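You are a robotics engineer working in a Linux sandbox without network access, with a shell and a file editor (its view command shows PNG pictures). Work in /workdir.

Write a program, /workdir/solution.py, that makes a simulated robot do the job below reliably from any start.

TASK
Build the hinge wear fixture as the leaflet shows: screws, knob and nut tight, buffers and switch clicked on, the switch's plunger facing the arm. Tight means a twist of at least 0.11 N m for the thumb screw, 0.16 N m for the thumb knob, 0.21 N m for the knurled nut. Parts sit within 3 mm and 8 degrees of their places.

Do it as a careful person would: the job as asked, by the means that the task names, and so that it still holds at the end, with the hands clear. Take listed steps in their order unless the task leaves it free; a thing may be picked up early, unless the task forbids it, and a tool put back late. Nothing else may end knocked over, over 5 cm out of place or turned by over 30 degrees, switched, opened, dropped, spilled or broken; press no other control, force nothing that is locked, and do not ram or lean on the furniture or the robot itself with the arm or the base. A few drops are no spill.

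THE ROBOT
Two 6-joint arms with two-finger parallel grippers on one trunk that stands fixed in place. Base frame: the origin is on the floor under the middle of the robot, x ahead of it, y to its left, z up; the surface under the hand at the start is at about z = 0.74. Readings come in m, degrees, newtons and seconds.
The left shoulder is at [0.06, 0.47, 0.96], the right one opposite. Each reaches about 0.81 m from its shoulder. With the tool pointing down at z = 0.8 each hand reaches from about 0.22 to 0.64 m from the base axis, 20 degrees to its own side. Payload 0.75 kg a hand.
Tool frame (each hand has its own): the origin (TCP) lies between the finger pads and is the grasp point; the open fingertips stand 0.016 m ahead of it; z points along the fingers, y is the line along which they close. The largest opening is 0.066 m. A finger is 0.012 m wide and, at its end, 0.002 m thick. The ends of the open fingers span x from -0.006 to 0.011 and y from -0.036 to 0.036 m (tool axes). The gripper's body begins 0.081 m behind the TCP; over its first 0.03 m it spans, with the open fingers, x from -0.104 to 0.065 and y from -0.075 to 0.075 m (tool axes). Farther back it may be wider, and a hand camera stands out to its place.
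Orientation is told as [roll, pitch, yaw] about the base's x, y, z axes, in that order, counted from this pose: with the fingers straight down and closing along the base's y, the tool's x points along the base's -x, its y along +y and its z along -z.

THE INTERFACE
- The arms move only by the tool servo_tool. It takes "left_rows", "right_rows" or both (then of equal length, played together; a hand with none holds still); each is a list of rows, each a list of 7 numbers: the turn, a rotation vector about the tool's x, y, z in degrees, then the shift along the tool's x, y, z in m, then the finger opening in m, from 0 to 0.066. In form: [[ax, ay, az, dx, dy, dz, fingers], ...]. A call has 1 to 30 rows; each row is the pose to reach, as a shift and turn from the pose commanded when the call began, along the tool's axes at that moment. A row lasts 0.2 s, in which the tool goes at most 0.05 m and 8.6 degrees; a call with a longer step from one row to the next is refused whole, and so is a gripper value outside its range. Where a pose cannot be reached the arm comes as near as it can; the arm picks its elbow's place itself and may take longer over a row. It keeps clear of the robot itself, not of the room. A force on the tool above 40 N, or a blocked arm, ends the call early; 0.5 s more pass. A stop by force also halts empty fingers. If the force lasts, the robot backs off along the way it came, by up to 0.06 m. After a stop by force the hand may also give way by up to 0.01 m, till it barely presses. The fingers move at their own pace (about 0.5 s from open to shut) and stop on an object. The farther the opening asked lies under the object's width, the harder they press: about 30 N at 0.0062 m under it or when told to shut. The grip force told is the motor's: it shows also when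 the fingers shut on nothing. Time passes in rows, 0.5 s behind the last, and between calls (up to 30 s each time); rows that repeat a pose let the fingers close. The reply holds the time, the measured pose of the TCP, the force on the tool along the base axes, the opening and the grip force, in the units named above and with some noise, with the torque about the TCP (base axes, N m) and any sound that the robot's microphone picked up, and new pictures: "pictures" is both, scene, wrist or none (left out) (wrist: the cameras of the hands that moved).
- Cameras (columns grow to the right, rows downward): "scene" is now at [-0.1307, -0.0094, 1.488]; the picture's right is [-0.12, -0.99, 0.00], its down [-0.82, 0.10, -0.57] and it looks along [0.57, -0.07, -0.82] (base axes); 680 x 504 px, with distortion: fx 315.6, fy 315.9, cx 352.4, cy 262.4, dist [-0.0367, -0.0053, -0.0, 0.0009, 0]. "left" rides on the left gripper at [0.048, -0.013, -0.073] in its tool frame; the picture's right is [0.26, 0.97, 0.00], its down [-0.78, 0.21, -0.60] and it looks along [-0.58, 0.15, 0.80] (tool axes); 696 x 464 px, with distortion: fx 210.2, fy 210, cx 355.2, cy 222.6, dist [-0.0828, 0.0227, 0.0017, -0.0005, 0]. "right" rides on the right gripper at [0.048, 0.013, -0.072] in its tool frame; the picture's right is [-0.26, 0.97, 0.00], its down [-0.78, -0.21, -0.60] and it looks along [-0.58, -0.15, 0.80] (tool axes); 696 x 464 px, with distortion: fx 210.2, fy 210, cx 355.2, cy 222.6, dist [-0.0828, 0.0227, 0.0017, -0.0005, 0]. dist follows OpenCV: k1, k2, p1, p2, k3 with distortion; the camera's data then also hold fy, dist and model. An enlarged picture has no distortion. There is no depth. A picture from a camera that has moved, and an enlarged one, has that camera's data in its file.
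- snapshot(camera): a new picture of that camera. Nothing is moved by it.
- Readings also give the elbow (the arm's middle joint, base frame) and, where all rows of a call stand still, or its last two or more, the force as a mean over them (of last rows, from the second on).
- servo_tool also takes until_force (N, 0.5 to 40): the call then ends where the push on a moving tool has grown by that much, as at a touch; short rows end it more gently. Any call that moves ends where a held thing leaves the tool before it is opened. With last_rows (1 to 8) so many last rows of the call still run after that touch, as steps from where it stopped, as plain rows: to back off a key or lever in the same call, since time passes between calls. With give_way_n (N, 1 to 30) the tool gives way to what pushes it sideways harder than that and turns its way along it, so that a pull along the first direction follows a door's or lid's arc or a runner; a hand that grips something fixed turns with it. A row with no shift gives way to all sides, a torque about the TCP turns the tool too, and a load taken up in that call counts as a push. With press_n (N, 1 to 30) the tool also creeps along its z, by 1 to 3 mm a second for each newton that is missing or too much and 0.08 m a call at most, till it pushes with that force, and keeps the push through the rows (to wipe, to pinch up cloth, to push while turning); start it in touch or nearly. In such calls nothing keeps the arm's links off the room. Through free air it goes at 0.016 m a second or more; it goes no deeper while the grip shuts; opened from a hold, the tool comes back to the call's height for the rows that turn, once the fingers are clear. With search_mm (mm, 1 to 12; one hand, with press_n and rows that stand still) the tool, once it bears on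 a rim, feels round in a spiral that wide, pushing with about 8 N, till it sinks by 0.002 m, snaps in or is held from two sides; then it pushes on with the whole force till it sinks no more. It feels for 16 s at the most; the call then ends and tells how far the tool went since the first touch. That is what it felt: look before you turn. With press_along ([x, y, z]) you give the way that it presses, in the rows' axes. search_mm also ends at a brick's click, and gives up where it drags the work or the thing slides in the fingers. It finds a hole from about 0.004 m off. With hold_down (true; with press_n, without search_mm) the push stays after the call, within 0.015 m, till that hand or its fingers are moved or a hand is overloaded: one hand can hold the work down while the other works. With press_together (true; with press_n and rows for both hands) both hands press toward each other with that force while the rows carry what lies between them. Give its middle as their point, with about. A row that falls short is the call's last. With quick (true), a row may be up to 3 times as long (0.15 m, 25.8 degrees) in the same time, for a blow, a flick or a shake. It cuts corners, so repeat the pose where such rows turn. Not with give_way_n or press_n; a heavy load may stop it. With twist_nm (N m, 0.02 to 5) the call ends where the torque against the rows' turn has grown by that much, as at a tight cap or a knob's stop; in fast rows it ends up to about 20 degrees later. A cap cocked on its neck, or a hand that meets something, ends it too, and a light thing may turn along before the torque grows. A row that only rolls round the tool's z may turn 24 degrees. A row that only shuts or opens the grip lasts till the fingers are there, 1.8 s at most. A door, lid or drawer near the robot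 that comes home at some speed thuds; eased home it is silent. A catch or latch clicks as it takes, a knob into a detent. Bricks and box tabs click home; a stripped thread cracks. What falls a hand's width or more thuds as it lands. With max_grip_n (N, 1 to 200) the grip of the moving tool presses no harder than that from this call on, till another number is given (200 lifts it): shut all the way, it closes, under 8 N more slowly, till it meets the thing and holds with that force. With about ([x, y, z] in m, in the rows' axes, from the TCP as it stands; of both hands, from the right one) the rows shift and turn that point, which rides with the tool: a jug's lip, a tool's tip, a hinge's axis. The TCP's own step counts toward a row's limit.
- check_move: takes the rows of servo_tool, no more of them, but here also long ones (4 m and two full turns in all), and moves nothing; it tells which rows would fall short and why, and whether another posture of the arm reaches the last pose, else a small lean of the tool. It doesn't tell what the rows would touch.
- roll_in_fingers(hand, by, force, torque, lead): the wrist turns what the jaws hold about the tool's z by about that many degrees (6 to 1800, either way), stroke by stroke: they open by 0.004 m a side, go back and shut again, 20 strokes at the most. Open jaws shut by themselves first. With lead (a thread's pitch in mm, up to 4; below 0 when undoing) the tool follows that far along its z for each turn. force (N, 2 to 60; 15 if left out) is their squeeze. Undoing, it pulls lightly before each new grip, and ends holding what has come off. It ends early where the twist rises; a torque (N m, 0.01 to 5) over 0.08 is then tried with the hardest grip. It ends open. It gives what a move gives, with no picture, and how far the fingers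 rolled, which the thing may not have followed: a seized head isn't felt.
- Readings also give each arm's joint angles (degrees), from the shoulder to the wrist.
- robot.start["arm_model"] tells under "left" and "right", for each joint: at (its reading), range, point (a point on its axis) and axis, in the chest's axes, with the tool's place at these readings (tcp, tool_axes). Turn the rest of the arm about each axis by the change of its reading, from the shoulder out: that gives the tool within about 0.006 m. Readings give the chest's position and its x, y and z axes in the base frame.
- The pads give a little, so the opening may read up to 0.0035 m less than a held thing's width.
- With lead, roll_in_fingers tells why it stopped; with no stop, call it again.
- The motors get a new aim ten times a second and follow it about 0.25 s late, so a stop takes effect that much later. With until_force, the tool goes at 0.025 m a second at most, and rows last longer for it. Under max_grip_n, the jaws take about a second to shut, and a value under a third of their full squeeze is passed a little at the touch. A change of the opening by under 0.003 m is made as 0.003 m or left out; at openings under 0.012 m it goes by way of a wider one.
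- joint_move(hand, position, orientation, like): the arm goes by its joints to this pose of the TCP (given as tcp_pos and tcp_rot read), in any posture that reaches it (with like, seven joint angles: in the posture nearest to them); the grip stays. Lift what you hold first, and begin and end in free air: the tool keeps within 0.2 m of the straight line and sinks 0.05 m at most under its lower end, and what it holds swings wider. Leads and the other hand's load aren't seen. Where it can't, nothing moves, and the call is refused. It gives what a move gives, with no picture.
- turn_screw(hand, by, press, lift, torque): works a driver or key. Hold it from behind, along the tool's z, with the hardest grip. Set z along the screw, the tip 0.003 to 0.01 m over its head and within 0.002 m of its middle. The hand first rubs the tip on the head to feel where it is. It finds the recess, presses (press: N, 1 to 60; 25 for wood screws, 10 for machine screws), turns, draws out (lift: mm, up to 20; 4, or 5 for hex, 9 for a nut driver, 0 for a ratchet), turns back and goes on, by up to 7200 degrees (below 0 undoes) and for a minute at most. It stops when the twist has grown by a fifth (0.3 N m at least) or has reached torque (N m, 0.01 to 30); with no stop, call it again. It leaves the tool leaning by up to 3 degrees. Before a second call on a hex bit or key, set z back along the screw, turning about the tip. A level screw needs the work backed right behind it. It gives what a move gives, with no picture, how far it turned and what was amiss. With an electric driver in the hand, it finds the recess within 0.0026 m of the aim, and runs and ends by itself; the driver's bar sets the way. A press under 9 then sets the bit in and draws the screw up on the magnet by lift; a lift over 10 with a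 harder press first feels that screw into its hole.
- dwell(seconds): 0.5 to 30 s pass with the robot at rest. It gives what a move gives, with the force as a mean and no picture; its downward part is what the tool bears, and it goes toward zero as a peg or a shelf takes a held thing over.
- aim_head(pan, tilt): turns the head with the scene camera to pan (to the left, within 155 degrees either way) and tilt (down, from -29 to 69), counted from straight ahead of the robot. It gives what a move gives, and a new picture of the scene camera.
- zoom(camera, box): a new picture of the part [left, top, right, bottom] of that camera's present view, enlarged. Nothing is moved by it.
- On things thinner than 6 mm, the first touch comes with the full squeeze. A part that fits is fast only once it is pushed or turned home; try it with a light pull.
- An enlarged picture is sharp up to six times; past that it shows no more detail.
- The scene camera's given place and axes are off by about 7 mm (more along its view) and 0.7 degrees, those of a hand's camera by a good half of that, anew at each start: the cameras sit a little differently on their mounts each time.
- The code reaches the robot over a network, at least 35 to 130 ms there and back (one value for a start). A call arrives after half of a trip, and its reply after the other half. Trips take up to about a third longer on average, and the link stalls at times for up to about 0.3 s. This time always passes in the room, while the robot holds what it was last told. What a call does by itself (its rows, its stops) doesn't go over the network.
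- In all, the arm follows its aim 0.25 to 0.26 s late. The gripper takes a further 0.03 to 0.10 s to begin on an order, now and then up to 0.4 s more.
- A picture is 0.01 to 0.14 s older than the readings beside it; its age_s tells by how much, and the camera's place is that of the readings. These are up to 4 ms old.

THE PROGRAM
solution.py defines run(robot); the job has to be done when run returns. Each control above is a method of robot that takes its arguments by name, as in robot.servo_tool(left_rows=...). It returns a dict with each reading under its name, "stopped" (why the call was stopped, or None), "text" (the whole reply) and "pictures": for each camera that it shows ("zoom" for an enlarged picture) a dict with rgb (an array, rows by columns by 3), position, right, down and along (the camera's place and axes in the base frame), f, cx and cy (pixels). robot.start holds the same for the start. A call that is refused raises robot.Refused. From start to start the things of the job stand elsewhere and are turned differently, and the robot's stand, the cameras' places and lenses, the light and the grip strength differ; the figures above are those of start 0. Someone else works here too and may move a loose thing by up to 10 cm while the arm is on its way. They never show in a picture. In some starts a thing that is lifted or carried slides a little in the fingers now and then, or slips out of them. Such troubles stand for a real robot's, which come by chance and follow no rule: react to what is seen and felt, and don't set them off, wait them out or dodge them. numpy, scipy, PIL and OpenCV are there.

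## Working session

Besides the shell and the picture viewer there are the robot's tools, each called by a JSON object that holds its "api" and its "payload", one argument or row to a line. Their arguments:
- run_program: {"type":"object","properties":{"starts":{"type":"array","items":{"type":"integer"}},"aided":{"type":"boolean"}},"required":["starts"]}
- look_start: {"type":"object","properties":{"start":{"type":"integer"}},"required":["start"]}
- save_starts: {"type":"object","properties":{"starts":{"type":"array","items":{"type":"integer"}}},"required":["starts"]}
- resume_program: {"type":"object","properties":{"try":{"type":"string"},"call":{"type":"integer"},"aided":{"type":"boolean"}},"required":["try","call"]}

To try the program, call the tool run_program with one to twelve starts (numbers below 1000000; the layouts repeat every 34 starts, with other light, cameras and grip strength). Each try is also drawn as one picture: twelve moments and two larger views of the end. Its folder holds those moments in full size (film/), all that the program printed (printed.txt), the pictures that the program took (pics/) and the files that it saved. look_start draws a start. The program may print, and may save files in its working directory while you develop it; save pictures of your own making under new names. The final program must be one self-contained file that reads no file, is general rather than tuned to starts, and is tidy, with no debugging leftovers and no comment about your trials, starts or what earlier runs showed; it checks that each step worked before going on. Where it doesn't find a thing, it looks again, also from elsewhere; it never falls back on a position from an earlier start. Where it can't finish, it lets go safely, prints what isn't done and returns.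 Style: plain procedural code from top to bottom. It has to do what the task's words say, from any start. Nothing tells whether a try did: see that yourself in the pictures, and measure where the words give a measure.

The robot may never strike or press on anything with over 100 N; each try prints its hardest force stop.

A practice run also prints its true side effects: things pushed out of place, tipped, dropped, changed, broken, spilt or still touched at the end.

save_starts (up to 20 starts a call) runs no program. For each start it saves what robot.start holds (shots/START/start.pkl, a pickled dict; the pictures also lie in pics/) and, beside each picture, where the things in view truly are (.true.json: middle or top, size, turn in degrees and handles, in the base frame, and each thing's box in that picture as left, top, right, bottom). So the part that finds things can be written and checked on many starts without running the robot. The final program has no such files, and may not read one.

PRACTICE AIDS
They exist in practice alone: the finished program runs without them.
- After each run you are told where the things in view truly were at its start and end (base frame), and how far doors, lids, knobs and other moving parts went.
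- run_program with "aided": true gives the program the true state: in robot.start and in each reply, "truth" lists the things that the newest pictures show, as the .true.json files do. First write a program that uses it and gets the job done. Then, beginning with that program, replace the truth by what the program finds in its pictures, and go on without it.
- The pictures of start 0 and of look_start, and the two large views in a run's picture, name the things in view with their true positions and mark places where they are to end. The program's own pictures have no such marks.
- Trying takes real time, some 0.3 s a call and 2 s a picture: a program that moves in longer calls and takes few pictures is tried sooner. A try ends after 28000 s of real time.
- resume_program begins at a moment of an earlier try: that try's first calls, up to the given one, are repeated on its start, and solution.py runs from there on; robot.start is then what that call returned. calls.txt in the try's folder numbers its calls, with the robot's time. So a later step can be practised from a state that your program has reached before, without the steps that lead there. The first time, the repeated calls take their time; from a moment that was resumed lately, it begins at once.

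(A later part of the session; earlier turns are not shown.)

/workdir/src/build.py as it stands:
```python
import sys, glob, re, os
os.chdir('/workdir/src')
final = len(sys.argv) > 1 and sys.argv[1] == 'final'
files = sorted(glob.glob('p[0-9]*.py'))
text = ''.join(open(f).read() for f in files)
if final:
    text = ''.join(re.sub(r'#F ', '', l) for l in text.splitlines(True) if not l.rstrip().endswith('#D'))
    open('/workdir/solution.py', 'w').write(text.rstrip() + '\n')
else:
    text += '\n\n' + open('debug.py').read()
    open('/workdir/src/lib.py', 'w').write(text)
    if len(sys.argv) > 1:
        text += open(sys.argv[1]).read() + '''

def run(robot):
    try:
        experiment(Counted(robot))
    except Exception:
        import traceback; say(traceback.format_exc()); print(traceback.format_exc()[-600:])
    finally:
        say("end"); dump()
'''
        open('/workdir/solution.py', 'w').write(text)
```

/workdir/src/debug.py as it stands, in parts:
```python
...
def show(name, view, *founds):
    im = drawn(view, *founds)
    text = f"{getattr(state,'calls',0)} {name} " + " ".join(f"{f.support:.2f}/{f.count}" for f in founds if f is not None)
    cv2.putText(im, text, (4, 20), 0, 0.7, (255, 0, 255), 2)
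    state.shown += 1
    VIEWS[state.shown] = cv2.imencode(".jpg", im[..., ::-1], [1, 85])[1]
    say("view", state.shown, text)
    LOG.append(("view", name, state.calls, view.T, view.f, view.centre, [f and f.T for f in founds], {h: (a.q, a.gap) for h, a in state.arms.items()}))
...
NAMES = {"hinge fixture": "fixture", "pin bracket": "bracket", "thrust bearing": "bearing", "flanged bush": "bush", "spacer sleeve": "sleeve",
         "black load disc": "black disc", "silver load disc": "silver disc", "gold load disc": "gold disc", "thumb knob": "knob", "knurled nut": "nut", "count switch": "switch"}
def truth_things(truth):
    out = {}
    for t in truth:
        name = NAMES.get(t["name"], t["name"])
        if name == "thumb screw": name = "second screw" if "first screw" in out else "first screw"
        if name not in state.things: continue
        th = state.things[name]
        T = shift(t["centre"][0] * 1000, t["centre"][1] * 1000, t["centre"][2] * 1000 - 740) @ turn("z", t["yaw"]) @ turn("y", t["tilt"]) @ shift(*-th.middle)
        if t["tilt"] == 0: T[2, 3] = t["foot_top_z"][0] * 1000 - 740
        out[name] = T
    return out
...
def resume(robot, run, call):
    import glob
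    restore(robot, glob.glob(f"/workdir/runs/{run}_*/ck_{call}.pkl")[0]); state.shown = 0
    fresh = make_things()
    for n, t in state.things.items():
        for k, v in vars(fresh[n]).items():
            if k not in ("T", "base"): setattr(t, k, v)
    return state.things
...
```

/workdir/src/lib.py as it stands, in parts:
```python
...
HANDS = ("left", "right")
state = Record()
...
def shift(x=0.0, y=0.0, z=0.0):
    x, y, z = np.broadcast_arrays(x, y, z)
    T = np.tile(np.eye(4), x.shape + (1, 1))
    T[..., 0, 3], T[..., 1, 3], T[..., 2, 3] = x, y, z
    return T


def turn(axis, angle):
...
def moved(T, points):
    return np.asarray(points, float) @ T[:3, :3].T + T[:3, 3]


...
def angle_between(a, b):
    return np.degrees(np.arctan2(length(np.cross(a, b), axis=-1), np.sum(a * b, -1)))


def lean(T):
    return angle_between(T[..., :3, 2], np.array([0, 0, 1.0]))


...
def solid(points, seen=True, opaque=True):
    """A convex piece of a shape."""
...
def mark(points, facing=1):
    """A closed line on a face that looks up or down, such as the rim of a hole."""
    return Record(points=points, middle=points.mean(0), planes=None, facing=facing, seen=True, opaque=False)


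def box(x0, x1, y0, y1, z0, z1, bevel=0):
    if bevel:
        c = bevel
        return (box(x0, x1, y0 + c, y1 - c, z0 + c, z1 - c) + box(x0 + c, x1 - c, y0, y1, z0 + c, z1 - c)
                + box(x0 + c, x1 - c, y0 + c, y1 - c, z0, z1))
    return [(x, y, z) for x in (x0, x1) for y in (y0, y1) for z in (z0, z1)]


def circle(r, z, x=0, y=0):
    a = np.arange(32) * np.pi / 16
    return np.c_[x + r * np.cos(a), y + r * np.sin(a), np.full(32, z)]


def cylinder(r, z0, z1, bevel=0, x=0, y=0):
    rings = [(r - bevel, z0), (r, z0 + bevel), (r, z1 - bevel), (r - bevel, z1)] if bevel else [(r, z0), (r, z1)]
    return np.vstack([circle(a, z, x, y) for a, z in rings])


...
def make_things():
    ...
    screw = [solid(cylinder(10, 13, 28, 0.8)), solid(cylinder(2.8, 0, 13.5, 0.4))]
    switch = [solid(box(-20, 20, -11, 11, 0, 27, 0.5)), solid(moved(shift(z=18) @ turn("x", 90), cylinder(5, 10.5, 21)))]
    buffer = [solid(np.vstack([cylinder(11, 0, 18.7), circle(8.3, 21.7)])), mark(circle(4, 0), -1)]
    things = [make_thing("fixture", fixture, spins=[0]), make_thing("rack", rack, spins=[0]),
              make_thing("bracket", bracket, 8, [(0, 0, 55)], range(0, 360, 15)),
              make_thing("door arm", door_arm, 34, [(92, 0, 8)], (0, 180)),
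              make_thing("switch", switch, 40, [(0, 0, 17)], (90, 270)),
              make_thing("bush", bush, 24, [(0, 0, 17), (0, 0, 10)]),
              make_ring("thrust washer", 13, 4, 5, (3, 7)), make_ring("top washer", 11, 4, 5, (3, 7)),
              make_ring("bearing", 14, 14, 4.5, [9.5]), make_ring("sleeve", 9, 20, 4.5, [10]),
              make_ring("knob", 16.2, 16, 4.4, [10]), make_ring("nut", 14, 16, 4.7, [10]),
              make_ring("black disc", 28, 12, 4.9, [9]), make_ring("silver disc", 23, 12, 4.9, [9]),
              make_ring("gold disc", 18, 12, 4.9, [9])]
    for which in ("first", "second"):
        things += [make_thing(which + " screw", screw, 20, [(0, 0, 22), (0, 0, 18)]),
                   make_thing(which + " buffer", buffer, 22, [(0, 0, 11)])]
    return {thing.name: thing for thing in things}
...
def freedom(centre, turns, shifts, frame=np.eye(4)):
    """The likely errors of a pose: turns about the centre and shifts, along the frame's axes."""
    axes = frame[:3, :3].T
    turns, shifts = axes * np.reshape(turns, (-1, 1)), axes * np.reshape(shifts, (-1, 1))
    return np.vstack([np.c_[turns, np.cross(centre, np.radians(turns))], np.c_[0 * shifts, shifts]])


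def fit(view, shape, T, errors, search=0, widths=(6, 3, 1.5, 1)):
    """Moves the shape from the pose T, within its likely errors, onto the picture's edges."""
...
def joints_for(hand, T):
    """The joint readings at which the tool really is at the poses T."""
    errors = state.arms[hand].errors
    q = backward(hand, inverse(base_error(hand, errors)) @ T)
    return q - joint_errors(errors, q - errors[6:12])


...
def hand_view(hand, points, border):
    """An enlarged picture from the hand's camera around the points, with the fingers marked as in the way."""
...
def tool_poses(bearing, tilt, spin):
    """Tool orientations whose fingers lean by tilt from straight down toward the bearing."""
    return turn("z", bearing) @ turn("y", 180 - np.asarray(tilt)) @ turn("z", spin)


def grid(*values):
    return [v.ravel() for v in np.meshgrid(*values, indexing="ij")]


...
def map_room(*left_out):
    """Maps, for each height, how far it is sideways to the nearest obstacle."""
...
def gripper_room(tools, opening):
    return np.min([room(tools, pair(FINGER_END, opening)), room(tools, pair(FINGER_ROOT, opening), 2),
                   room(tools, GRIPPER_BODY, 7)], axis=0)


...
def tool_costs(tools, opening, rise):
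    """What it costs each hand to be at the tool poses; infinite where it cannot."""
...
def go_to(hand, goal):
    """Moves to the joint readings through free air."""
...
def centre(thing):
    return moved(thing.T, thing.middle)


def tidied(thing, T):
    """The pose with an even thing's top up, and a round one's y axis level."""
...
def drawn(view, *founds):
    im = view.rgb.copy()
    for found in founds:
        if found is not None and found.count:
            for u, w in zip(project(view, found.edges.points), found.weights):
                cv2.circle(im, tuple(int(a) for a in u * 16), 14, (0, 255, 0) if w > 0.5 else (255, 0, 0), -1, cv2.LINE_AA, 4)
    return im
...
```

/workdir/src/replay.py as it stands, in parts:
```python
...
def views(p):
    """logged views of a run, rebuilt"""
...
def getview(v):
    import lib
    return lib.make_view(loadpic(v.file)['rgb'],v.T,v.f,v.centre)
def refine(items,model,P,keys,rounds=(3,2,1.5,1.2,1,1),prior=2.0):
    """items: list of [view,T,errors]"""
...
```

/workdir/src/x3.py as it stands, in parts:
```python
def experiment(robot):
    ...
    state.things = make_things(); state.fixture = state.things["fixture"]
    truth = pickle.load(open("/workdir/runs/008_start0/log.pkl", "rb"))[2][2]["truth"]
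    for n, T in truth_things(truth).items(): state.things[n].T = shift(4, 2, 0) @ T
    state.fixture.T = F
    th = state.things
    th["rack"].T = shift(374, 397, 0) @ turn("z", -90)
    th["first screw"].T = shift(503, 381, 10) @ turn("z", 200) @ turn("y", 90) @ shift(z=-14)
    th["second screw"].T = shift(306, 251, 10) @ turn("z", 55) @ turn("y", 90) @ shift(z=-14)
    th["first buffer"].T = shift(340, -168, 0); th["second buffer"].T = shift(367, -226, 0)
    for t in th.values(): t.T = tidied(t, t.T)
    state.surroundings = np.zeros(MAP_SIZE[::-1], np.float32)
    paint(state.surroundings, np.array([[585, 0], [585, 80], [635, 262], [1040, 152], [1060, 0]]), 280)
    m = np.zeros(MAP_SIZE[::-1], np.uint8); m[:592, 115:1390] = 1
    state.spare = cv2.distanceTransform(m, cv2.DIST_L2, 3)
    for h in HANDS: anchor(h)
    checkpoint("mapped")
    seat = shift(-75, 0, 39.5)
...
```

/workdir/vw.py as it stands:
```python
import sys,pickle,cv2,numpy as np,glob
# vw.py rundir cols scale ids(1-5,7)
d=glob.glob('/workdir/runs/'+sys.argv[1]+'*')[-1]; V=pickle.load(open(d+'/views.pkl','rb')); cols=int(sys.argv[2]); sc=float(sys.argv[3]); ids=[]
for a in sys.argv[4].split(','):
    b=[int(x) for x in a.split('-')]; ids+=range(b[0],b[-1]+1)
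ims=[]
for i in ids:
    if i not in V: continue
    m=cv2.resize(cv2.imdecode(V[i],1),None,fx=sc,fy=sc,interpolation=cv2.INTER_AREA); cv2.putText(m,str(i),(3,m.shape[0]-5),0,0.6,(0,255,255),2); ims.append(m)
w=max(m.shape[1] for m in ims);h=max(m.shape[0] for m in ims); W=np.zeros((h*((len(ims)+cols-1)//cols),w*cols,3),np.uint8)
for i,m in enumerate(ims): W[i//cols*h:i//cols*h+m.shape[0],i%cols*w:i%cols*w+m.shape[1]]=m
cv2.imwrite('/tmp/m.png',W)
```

View /tmp/m.png

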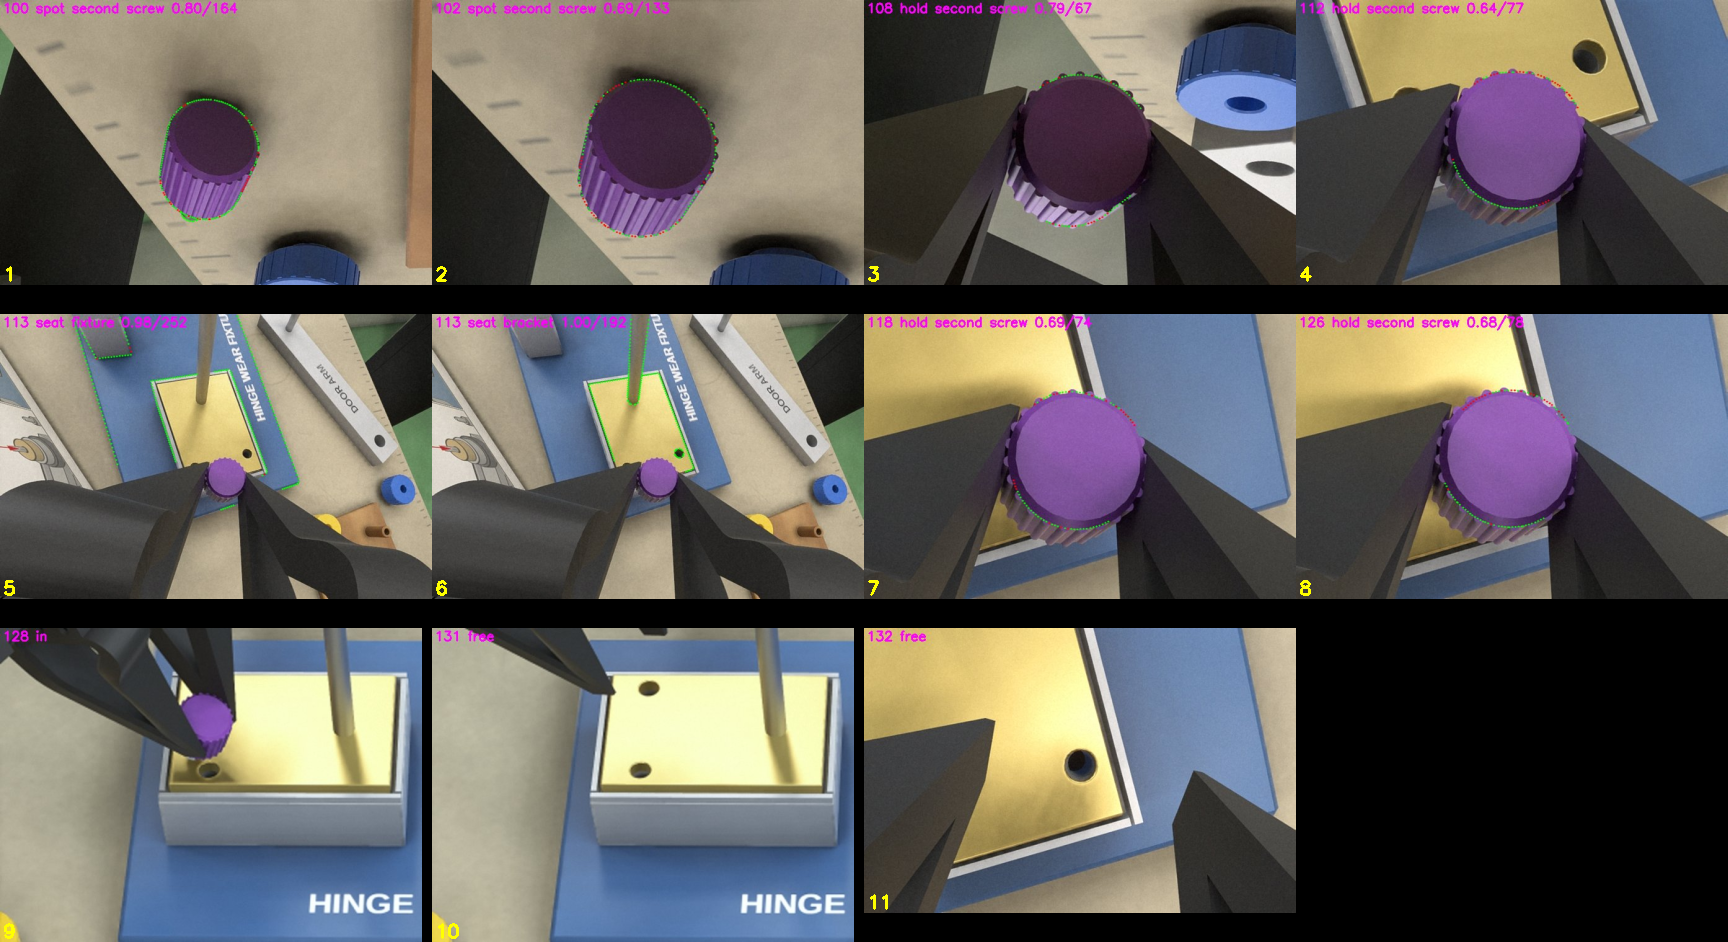

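```bash
cd /workdir/src; cat > x5.py <<'E'
def experiment(robot):
    th = resume(robot, "013", 54)
    for name in ("first screw", "second screw", "knob", "bush", "bearing", "sleeve", "thrust washer", "top washer", "nut", "gold disc", "black disc", "silver disc", "first buffer", "switch"):
        t = th[name]; c = centre(t); hand = "left" if c[1] > 0 else "right"; arm = state.arms[hand]; arm.opening = 66
        map_room()
        for want in (35, 72, 55):
            b, tilt, spin = grid(range(0, 360, 15), (0, 15, 30, 45), (0, 90, 180, 270))
            T = tool_poses(b, tilt, spin); d = 135
            ray = T[:, :3, :3] @ np.array([-0.42, -0.11 * np.sign(arm.mount[1, 3]), 0.9])
            T[:, :3, 3] = c - T[:, :3, :3] @ arm.mount[:3, 3] - d * ray
            cost = tool_costs(T, 66, 20)[HANDS.index(hand)] + ((angle_between(ray, np.array([0, 0, -1.0])) - want) / 4) ** 2 + 50 * (gripper_room(shift(z=-8) @ T, 66) < 8)
            if not t.round or lean(t.T) > 45: cost += 8 * abs(ray @ (t.T[:3, 2] if t.round else t.T[:3, 1]) - (want == 55) * 0.6)
            if want != 35: cost += 4 * (ray @ last)
            k = cost.argmin(); last = ray[k]
            go_to(hand, joints_for(hand, T[k]))
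            view = hand_view(hand, moved(t.T, t.cloud), 6)
            found = fit(view, t.shape, t.T, freedom(c, (1, 1, 8), (5, 5, 2)), 50, (6, 4, 3, 2, 1.5, 1))
            if found.support > 0.6: t.T = tidied(t, found.T)
            show(name, view, found)
E
python build.py x5.py
```

```text
(no output)
```

{"api": "resume_program", "payload": {
  "try": "013_start0",
  "call": 54
}}

```text
start 0: the program ran to its end; ended at 472 s after 113 calls; force stops 0; side effects: none; picture: runs/015_start0/film.png
truly, at the start (base frame, m): hinge fixture middle [0.505, 0.0, 0.775], turned -90.0 degrees; pin bracket middle [0.723, 0.274, 0.782], turned 116.0 degrees; thrust washer middle [0.37, 0.395, 0.758], turned -90.0 degrees; thrust bearing middle [0.426, 0.203, 0.755], turned -131.0 degrees; door arm middle [0.347, 0.059, 0.772], turned -68.0 degrees; flanged bush middle [0.31, 0.323, 0.749], turned -44.0 degrees; spacer sleeve middle [0.36, 0.469, 0.75], turned 175.0 degrees; top washer middle [0.37, 0.335, 0.758], turned -90.0 degrees; black load disc middle [0.499, -0.228, 0.746], turned -46.0 degrees; silver load disc middle [0.471, -0.461, 0.746], turned -124.0 degrees; gold load disc middle [0.32, -0.371, 0.746], turned 136.0 degrees; thumb screw middle [0.498, 0.379, 0.749], turned 20.0 degrees; thumb screw middle [0.301, 0.249, 0.749], turned -125.0 degrees; thumb knob middle [0.316, 0.196, 0.748], turned 75.0 degrees; knurled nut middle [0.319, -0.123, 0.748], turned -90.0 degrees; count switch middle [0.444, -0.362, 0.753], turned 4.0 degrees
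truly, at the end (base frame, m): hinge fixture middle [0.505, 0.0, 0.775], turned -90.0 degrees; pin bracket middle [0.723, 0.274, 0.782], turned 116.0 degrees; thrust washer middle [0.37, 0.395, 0.758], turned -90.0 degrees; thrust bearing middle [0.426, 0.203, 0.755], turned -131.0 degrees; door arm middle [0.347, 0.059, 0.772], turned -68.0 degrees; flanged bush middle [0.31, 0.323, 0.749], turned -44.0 degrees; spacer sleeve middle [0.36, 0.469, 0.75], turned 175.0 degrees; top washer middle [0.37, 0.335, 0.758], turned -90.0 degrees; black load disc middle [0.499, -0.228, 0.746], turned -46.0 degrees; silver load disc middle [0.471, -0.461, 0.746], turned -124.0 degrees; gold load disc middle [0.32, -0.371, 0.746], turned 136.0 degrees; thumb screw middle [0.301, 0.249, 0.749], turned -125.0 degrees; thumb knob middle [0.316, 0.196, 0.748], turned 75.0 degrees; knurled nut middle [0.319, -0.123, 0.748], turned -90.0 degrees; count switch middle [0.444, -0.362, 0.753], turned 4.0 degrees; stop buffer middle [0.334, -0.172, 0.751], turned -90.0 degrees
```

```bash
cd /workdir; tail -3 runs/015_start0/say.txt | cut -c1-200; python vw.py 015 4 0.7 1-24
```

```text
[164|190s] view 41 164 switch 0.98/210
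[167|198s] view 42 167 switch 0.94/245
[167|198s] end
```

View /tmp/m.png

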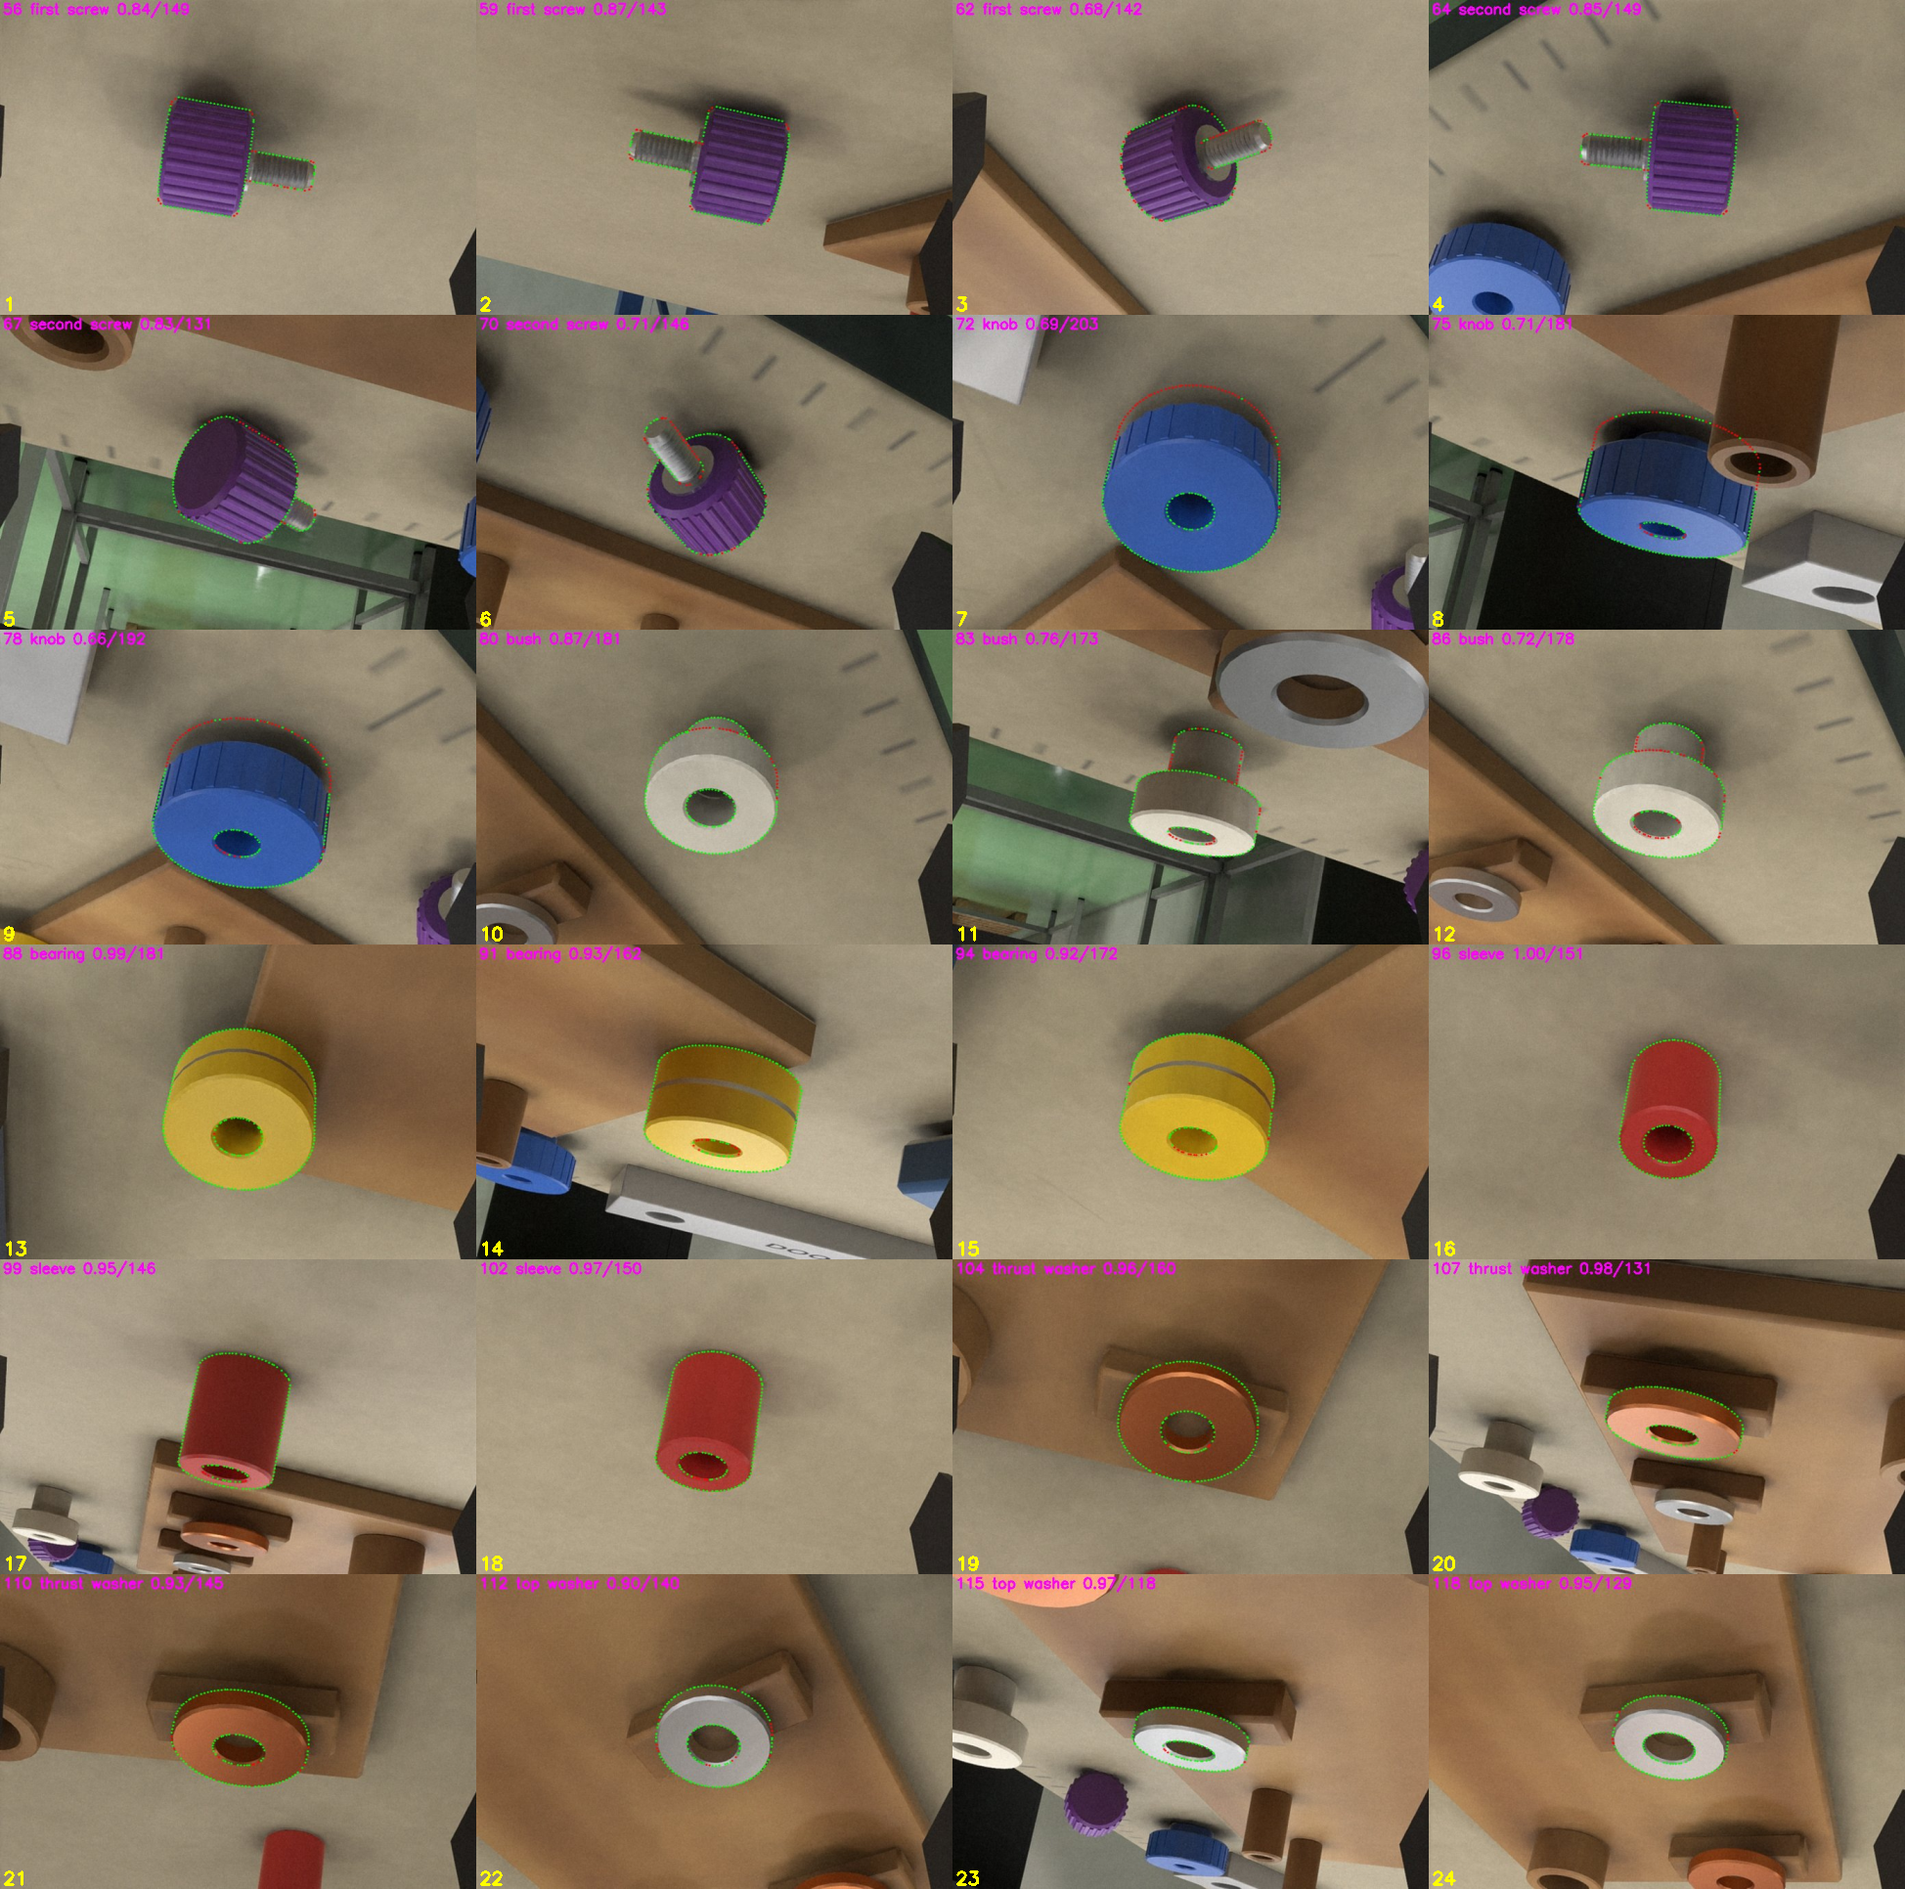

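```bash
cd /workdir; python vw.py 015 4 0.62 25,26,27,29,31,32,35,37,38,40,41,42
```

```text
(no output)
```

View /tmp/m.png

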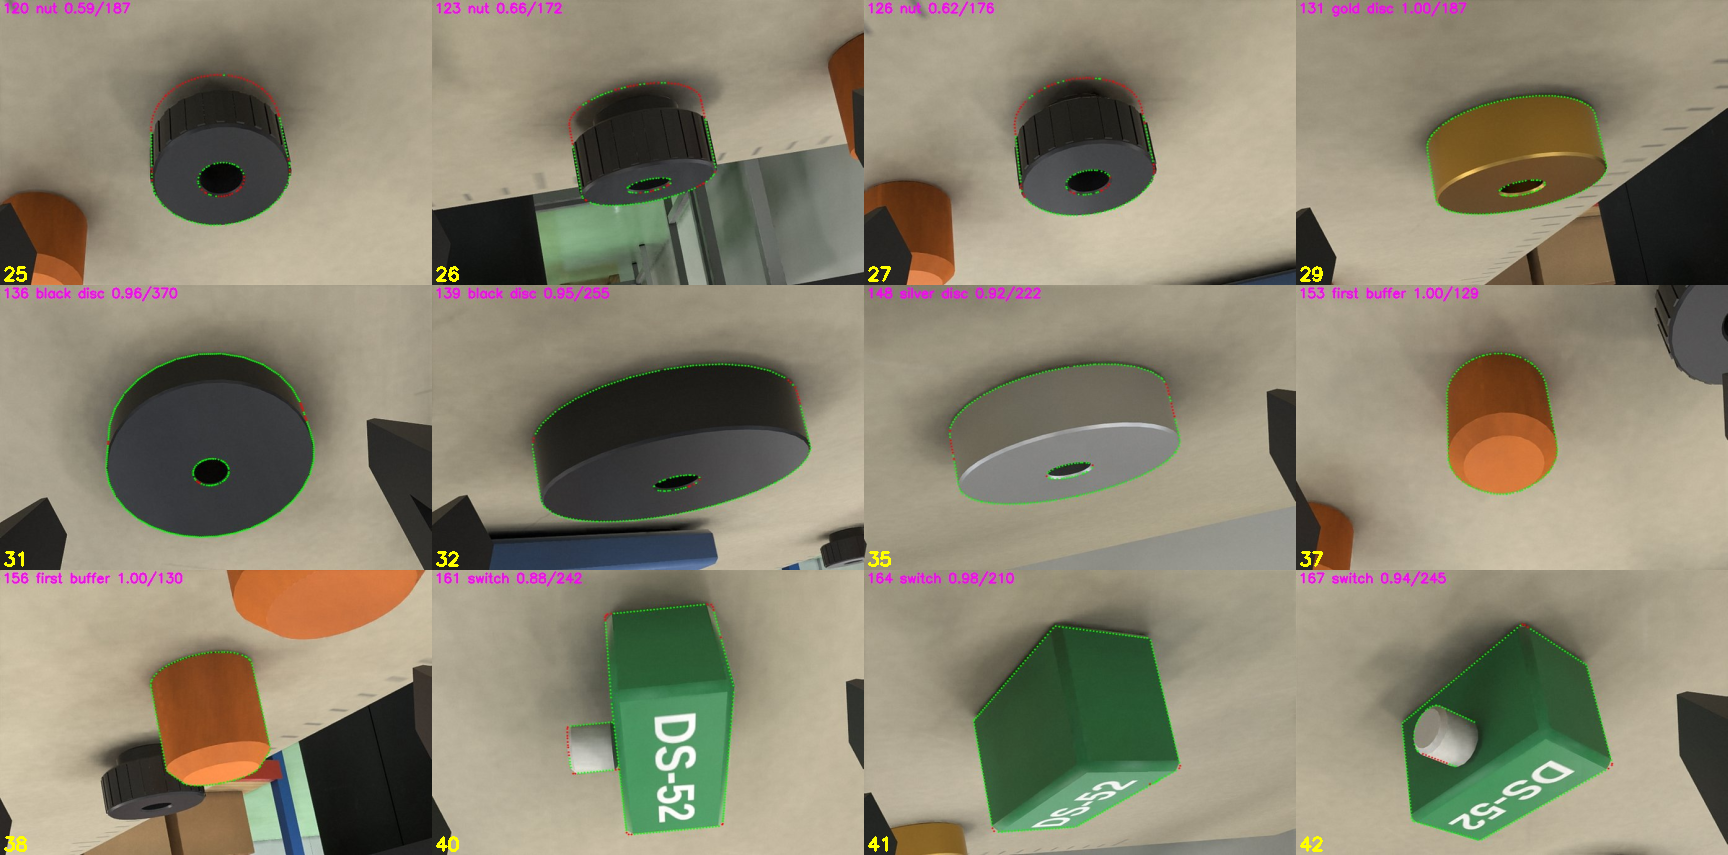

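```bash
cd /workdir/src; cat > /tmp/r.py <<'E'
import sys; sys.path.insert(0,'/workdir/src')
from lib import *; import lib, replay
V=replay.views('015'); th=make_things()
def items(*names):
    out=[]
    for v in V:
        if v.name in names:
            T=tidied(th[v.name],v.found[0]); c=moved(T,th[v.name].middle)
            out.append([replay.getview(v),T,freedom(c,(0.4,0.4,3),(2,2,1.0))])
    return out
def ring(P): return [solid(cylinder(P['r'],0,P['h'],P['b'])),mark(circle(P['bore'],P['h'])),mark(circle(P['r']-P['b'],P['h']))]
def hub(P): return [solid(cylinder(P['r'],P['z'],P['h'],P['b'])),solid(cylinder(P['r2'],0,P['z']+.5,0.4)),mark(circle(P['bore'],P['h'])),mark(circle(P['r']-P['b'],P['h']))]
def screw(P): return [solid(cylinder(P['r'],P['z'],28,P['b'])),solid(cylinder(P['r2'],P['z0'],P['z']+.5,P['b2'])),solid(cylinder(P['r3'],P['z3'],P['z']+.5)),mark(circle(P['rt'],28))]
def switch(P): return [solid(box(-P['x'],P['x'],-P['y'],P['y'],0,27,P['b'])), solid(moved(shift(z=P['z']) @ turn("x", 90), cylinder(P['r'], 10.5, P['l'],0.8)))]
def buf(P): return [solid(np.vstack([cylinder(P['r'],0,P['z']),circle(P['r2'],P['h'])])),mark(circle(P['r2'],P['h']))]
ims=[]
for names,model,P,keys in ((('first screw','second screw'),screw,dict(r=9.8,z=13,b=1.2,r2=2.7,z0=0,b2=0.7,r3=5.5,z3=12,rt=8.2),'r z b r2 z0 b2 r3 z3 rt'),
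  (('knob',),hub,dict(r=16.1,z=5,h=16,b=.5,r2=9,bore=4.4),'r z b r2 bore'),(('nut',),hub,dict(r=14.1,z=5,h=16,b=.5,r2=8,bore=4.6),'r z b r2 bore'),
  (('bush',),hub,dict(r=12,z=11,h=19,b=.5,r2=6.6,bore=4.8),'r z h b r2 bore'),(('bearing',),ring,dict(r=14,h=14,b=.5,bore=4.8),'h b bore'),(('sleeve',),ring,dict(r=9,h=20,b=.5,bore=4.8),'h b bore'),
  (('thrust washer',),ring,dict(r=13,h=4,b=.5,bore=5),'h b bore'),(('top washer',),ring,dict(r=11,h=4,b=.5,bore=5),'h b bore'),(('gold disc',),ring,dict(r=18,h=12,b=.5,bore=5),'h b bore'),(('black disc',),ring,dict(r=28,h=12,b=.5,bore=5),'h b bore'),
  (('switch',),switch,dict(x=20,y=11,b=1.6,z=18,r=5,l=20.5),'x y b z r l'),(('first buffer',),buf,dict(r=11,z=18.7,r2=8.3,h=21.7),'z r2 h')):
    it=items(*names); print(names[0],end=' ')
    P,F=replay.refine(it,model,P,keys.split(),rounds=(4,3,2,1.5,1.2,1,1))
    print('    z',[round(moved(f.T,[0,0,10])[2]-10,1) for f in F],[round(f.support,2) for f in F])
    if model in (screw,hub): ims+=[drawn(i[0],f) for i,f in list(zip(it,F))[1:3]]
Image.fromarray(cv2.resize(np.vstack([np.hstack(ims[:4]),np.hstack(ims[4:8])]),None,fx=.65,fy=.65,interpolation=cv2.INTER_AREA)).save('/tmp/m.png')
E
python build.py; python /tmp/r.py
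```

```text
first screw rms 0.576 r=10.09(0.05) z=12.62(0.09) b=1.49(0.06) r2=2.85(0.03) z0=-0.5(0.16) b2=1.32(0.12) r3=5.51(0.07) z3=11.79(0.09) rt=8.53(0.08)
    z [np.float64(-1.8), np.float64(-0.8), np.float64(-1.6), np.float64(-1.3), np.float64(-0.9), np.float64(-1.3)] [0.89, 0.98, 0.89, 0.91, 0.96, 0.86]
knob Traceback (most recent call last):
  File "/tmp/r.py", line 23, in <module>
    P,F=replay.refine(it,model,P,keys.split(),rounds=(4,3,2,1.5,1.2,1,1))
        ~~~~~~~~~~~~~^^^^^^^^^^^^^^^^^^^^^^^^^^^^^^^^^^^^^^^^^^^^^^^^^^^^
  File "/workdir/src/replay.py", line 29, in refine
    m2=model(dict(P,**{k:P[k]+0.01})); D.append([(b.points-a.points)/0.01 for a,b in zip(m,m2)])
                                                  ~~~~~~~~^~~~~~~~~
ValueError: operands could not be broadcast together with shapes (128,3) (64,3) 
```

View /tmp/m.png

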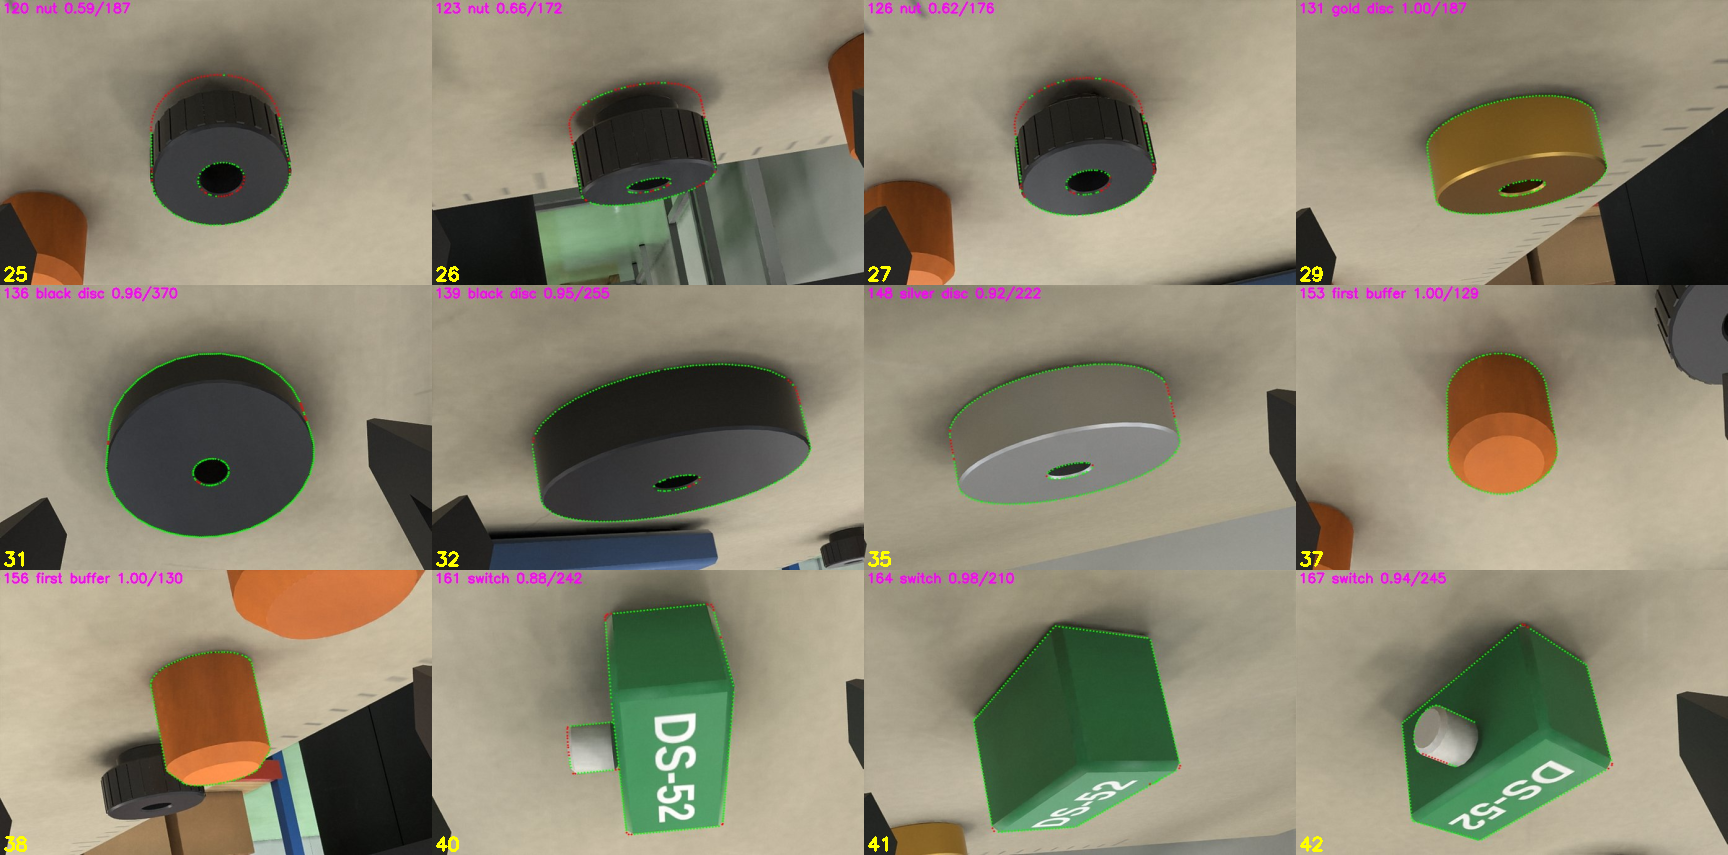

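```bash
cd /workdir/src; sed -i "s/P\['b'\]))/P['b']+1e-4))/g; s/,'r z b r2 bore')/,'r z r2 bore')/g; s/round(moved(f.T,\[0,0,10\])\[2\]-10,1)/float(round(moved(f.T,[0,0,10])[2]-10,1))/" /tmp/r.py; python /tmp/r.py
```

```text
first screw rms 0.572 r=10.09(0.05) z=12.63(0.09) b=1.5(0.06) r2=2.85(0.03) z0=-0.51(0.16) b2=1.33(0.12) r3=5.51(0.07) z3=11.79(0.09) rt=8.52(0.08)
    z [-1.8, -0.8, -1.6, -1.3, -0.9, -1.4] [0.88, 0.95, 0.89, 0.92, 0.97, 0.85]
knob rms 0.63 r=16.44(0.10) z=5.74(0.08) r2=9.13(0.24) bore=4.35(0.05)
    z [-1.3, -0.4, -0.7] [0.9, 0.77, 0.96]
nut rms 0.576 r=14.42(0.08) z=5.78(0.07) r2=8.32(0.17) bore=4.27(0.05)
    z [-0.9, -0.3, -0.8] [0.87, 0.83, 0.93]
bush rms 0.462 r=11.91(0.11) z=10.94(0.10) h=18.14(0.12) b=-0.22(0.09) r2=7.03(0.07) bore=4.54(0.05)
    z [-1.0, -0.2, -0.8] [0.94, 0.92, 0.96]
bearing rms 0.401 h=13.23(0.06) b=-0.11(0.06) bore=4.52(0.04)
    z [7.3, 7.9, 7.9] [0.97, 0.98, 0.99]
sleeve rms 0.434 h=19.42(0.10) b=-0.08(0.05) bore=4.52(0.05)
    z [-0.5, 0.1, -0.1] [1.0, 0.96, 0.99]
thrust washer rms 0.492 h=3.1(0.05) b=-0.11(0.06) bore=4.59(0.05)
    z [15.5, 16.2, 16.0] [0.95, 0.95, 0.93]
top washer rms 0.554 h=3.11(0.05) b=-0.11(0.06) bore=4.58(0.05)
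    z [14.8, 16.2, 15.6] [0.93, 0.94, 0.93]
gold disc rms 0.334 h=11.99(0.04) b=0.39(0.04) bore=5.07(0.04)
    z [-0.3, -0.2, -0.0] [0.98, 1.0, 0.97]
black disc rms 0.354 h=12.06(0.04) b=0.36(0.04) bore=5.04(0.05)
    z [-0.5, -0.5, -0.6] [0.97, 0.94, 0.99]
switch rms 0.329 x=20.12(0.07) y=11.09(0.04) b=1.22(0.08) z=18.1(0.08) r=5.05(0.04) l=21.18(0.10)
    z [-1.9, -0.9, -1.5] [0.93, 1.0, 0.96]
first buffer rms 0.231 z=18.69(0.12) r2=8.04(0.04) h=21.69(0.08)
    z [-0.2, 0.2, 0.0] [0.95, 0.99, 0.99]
```

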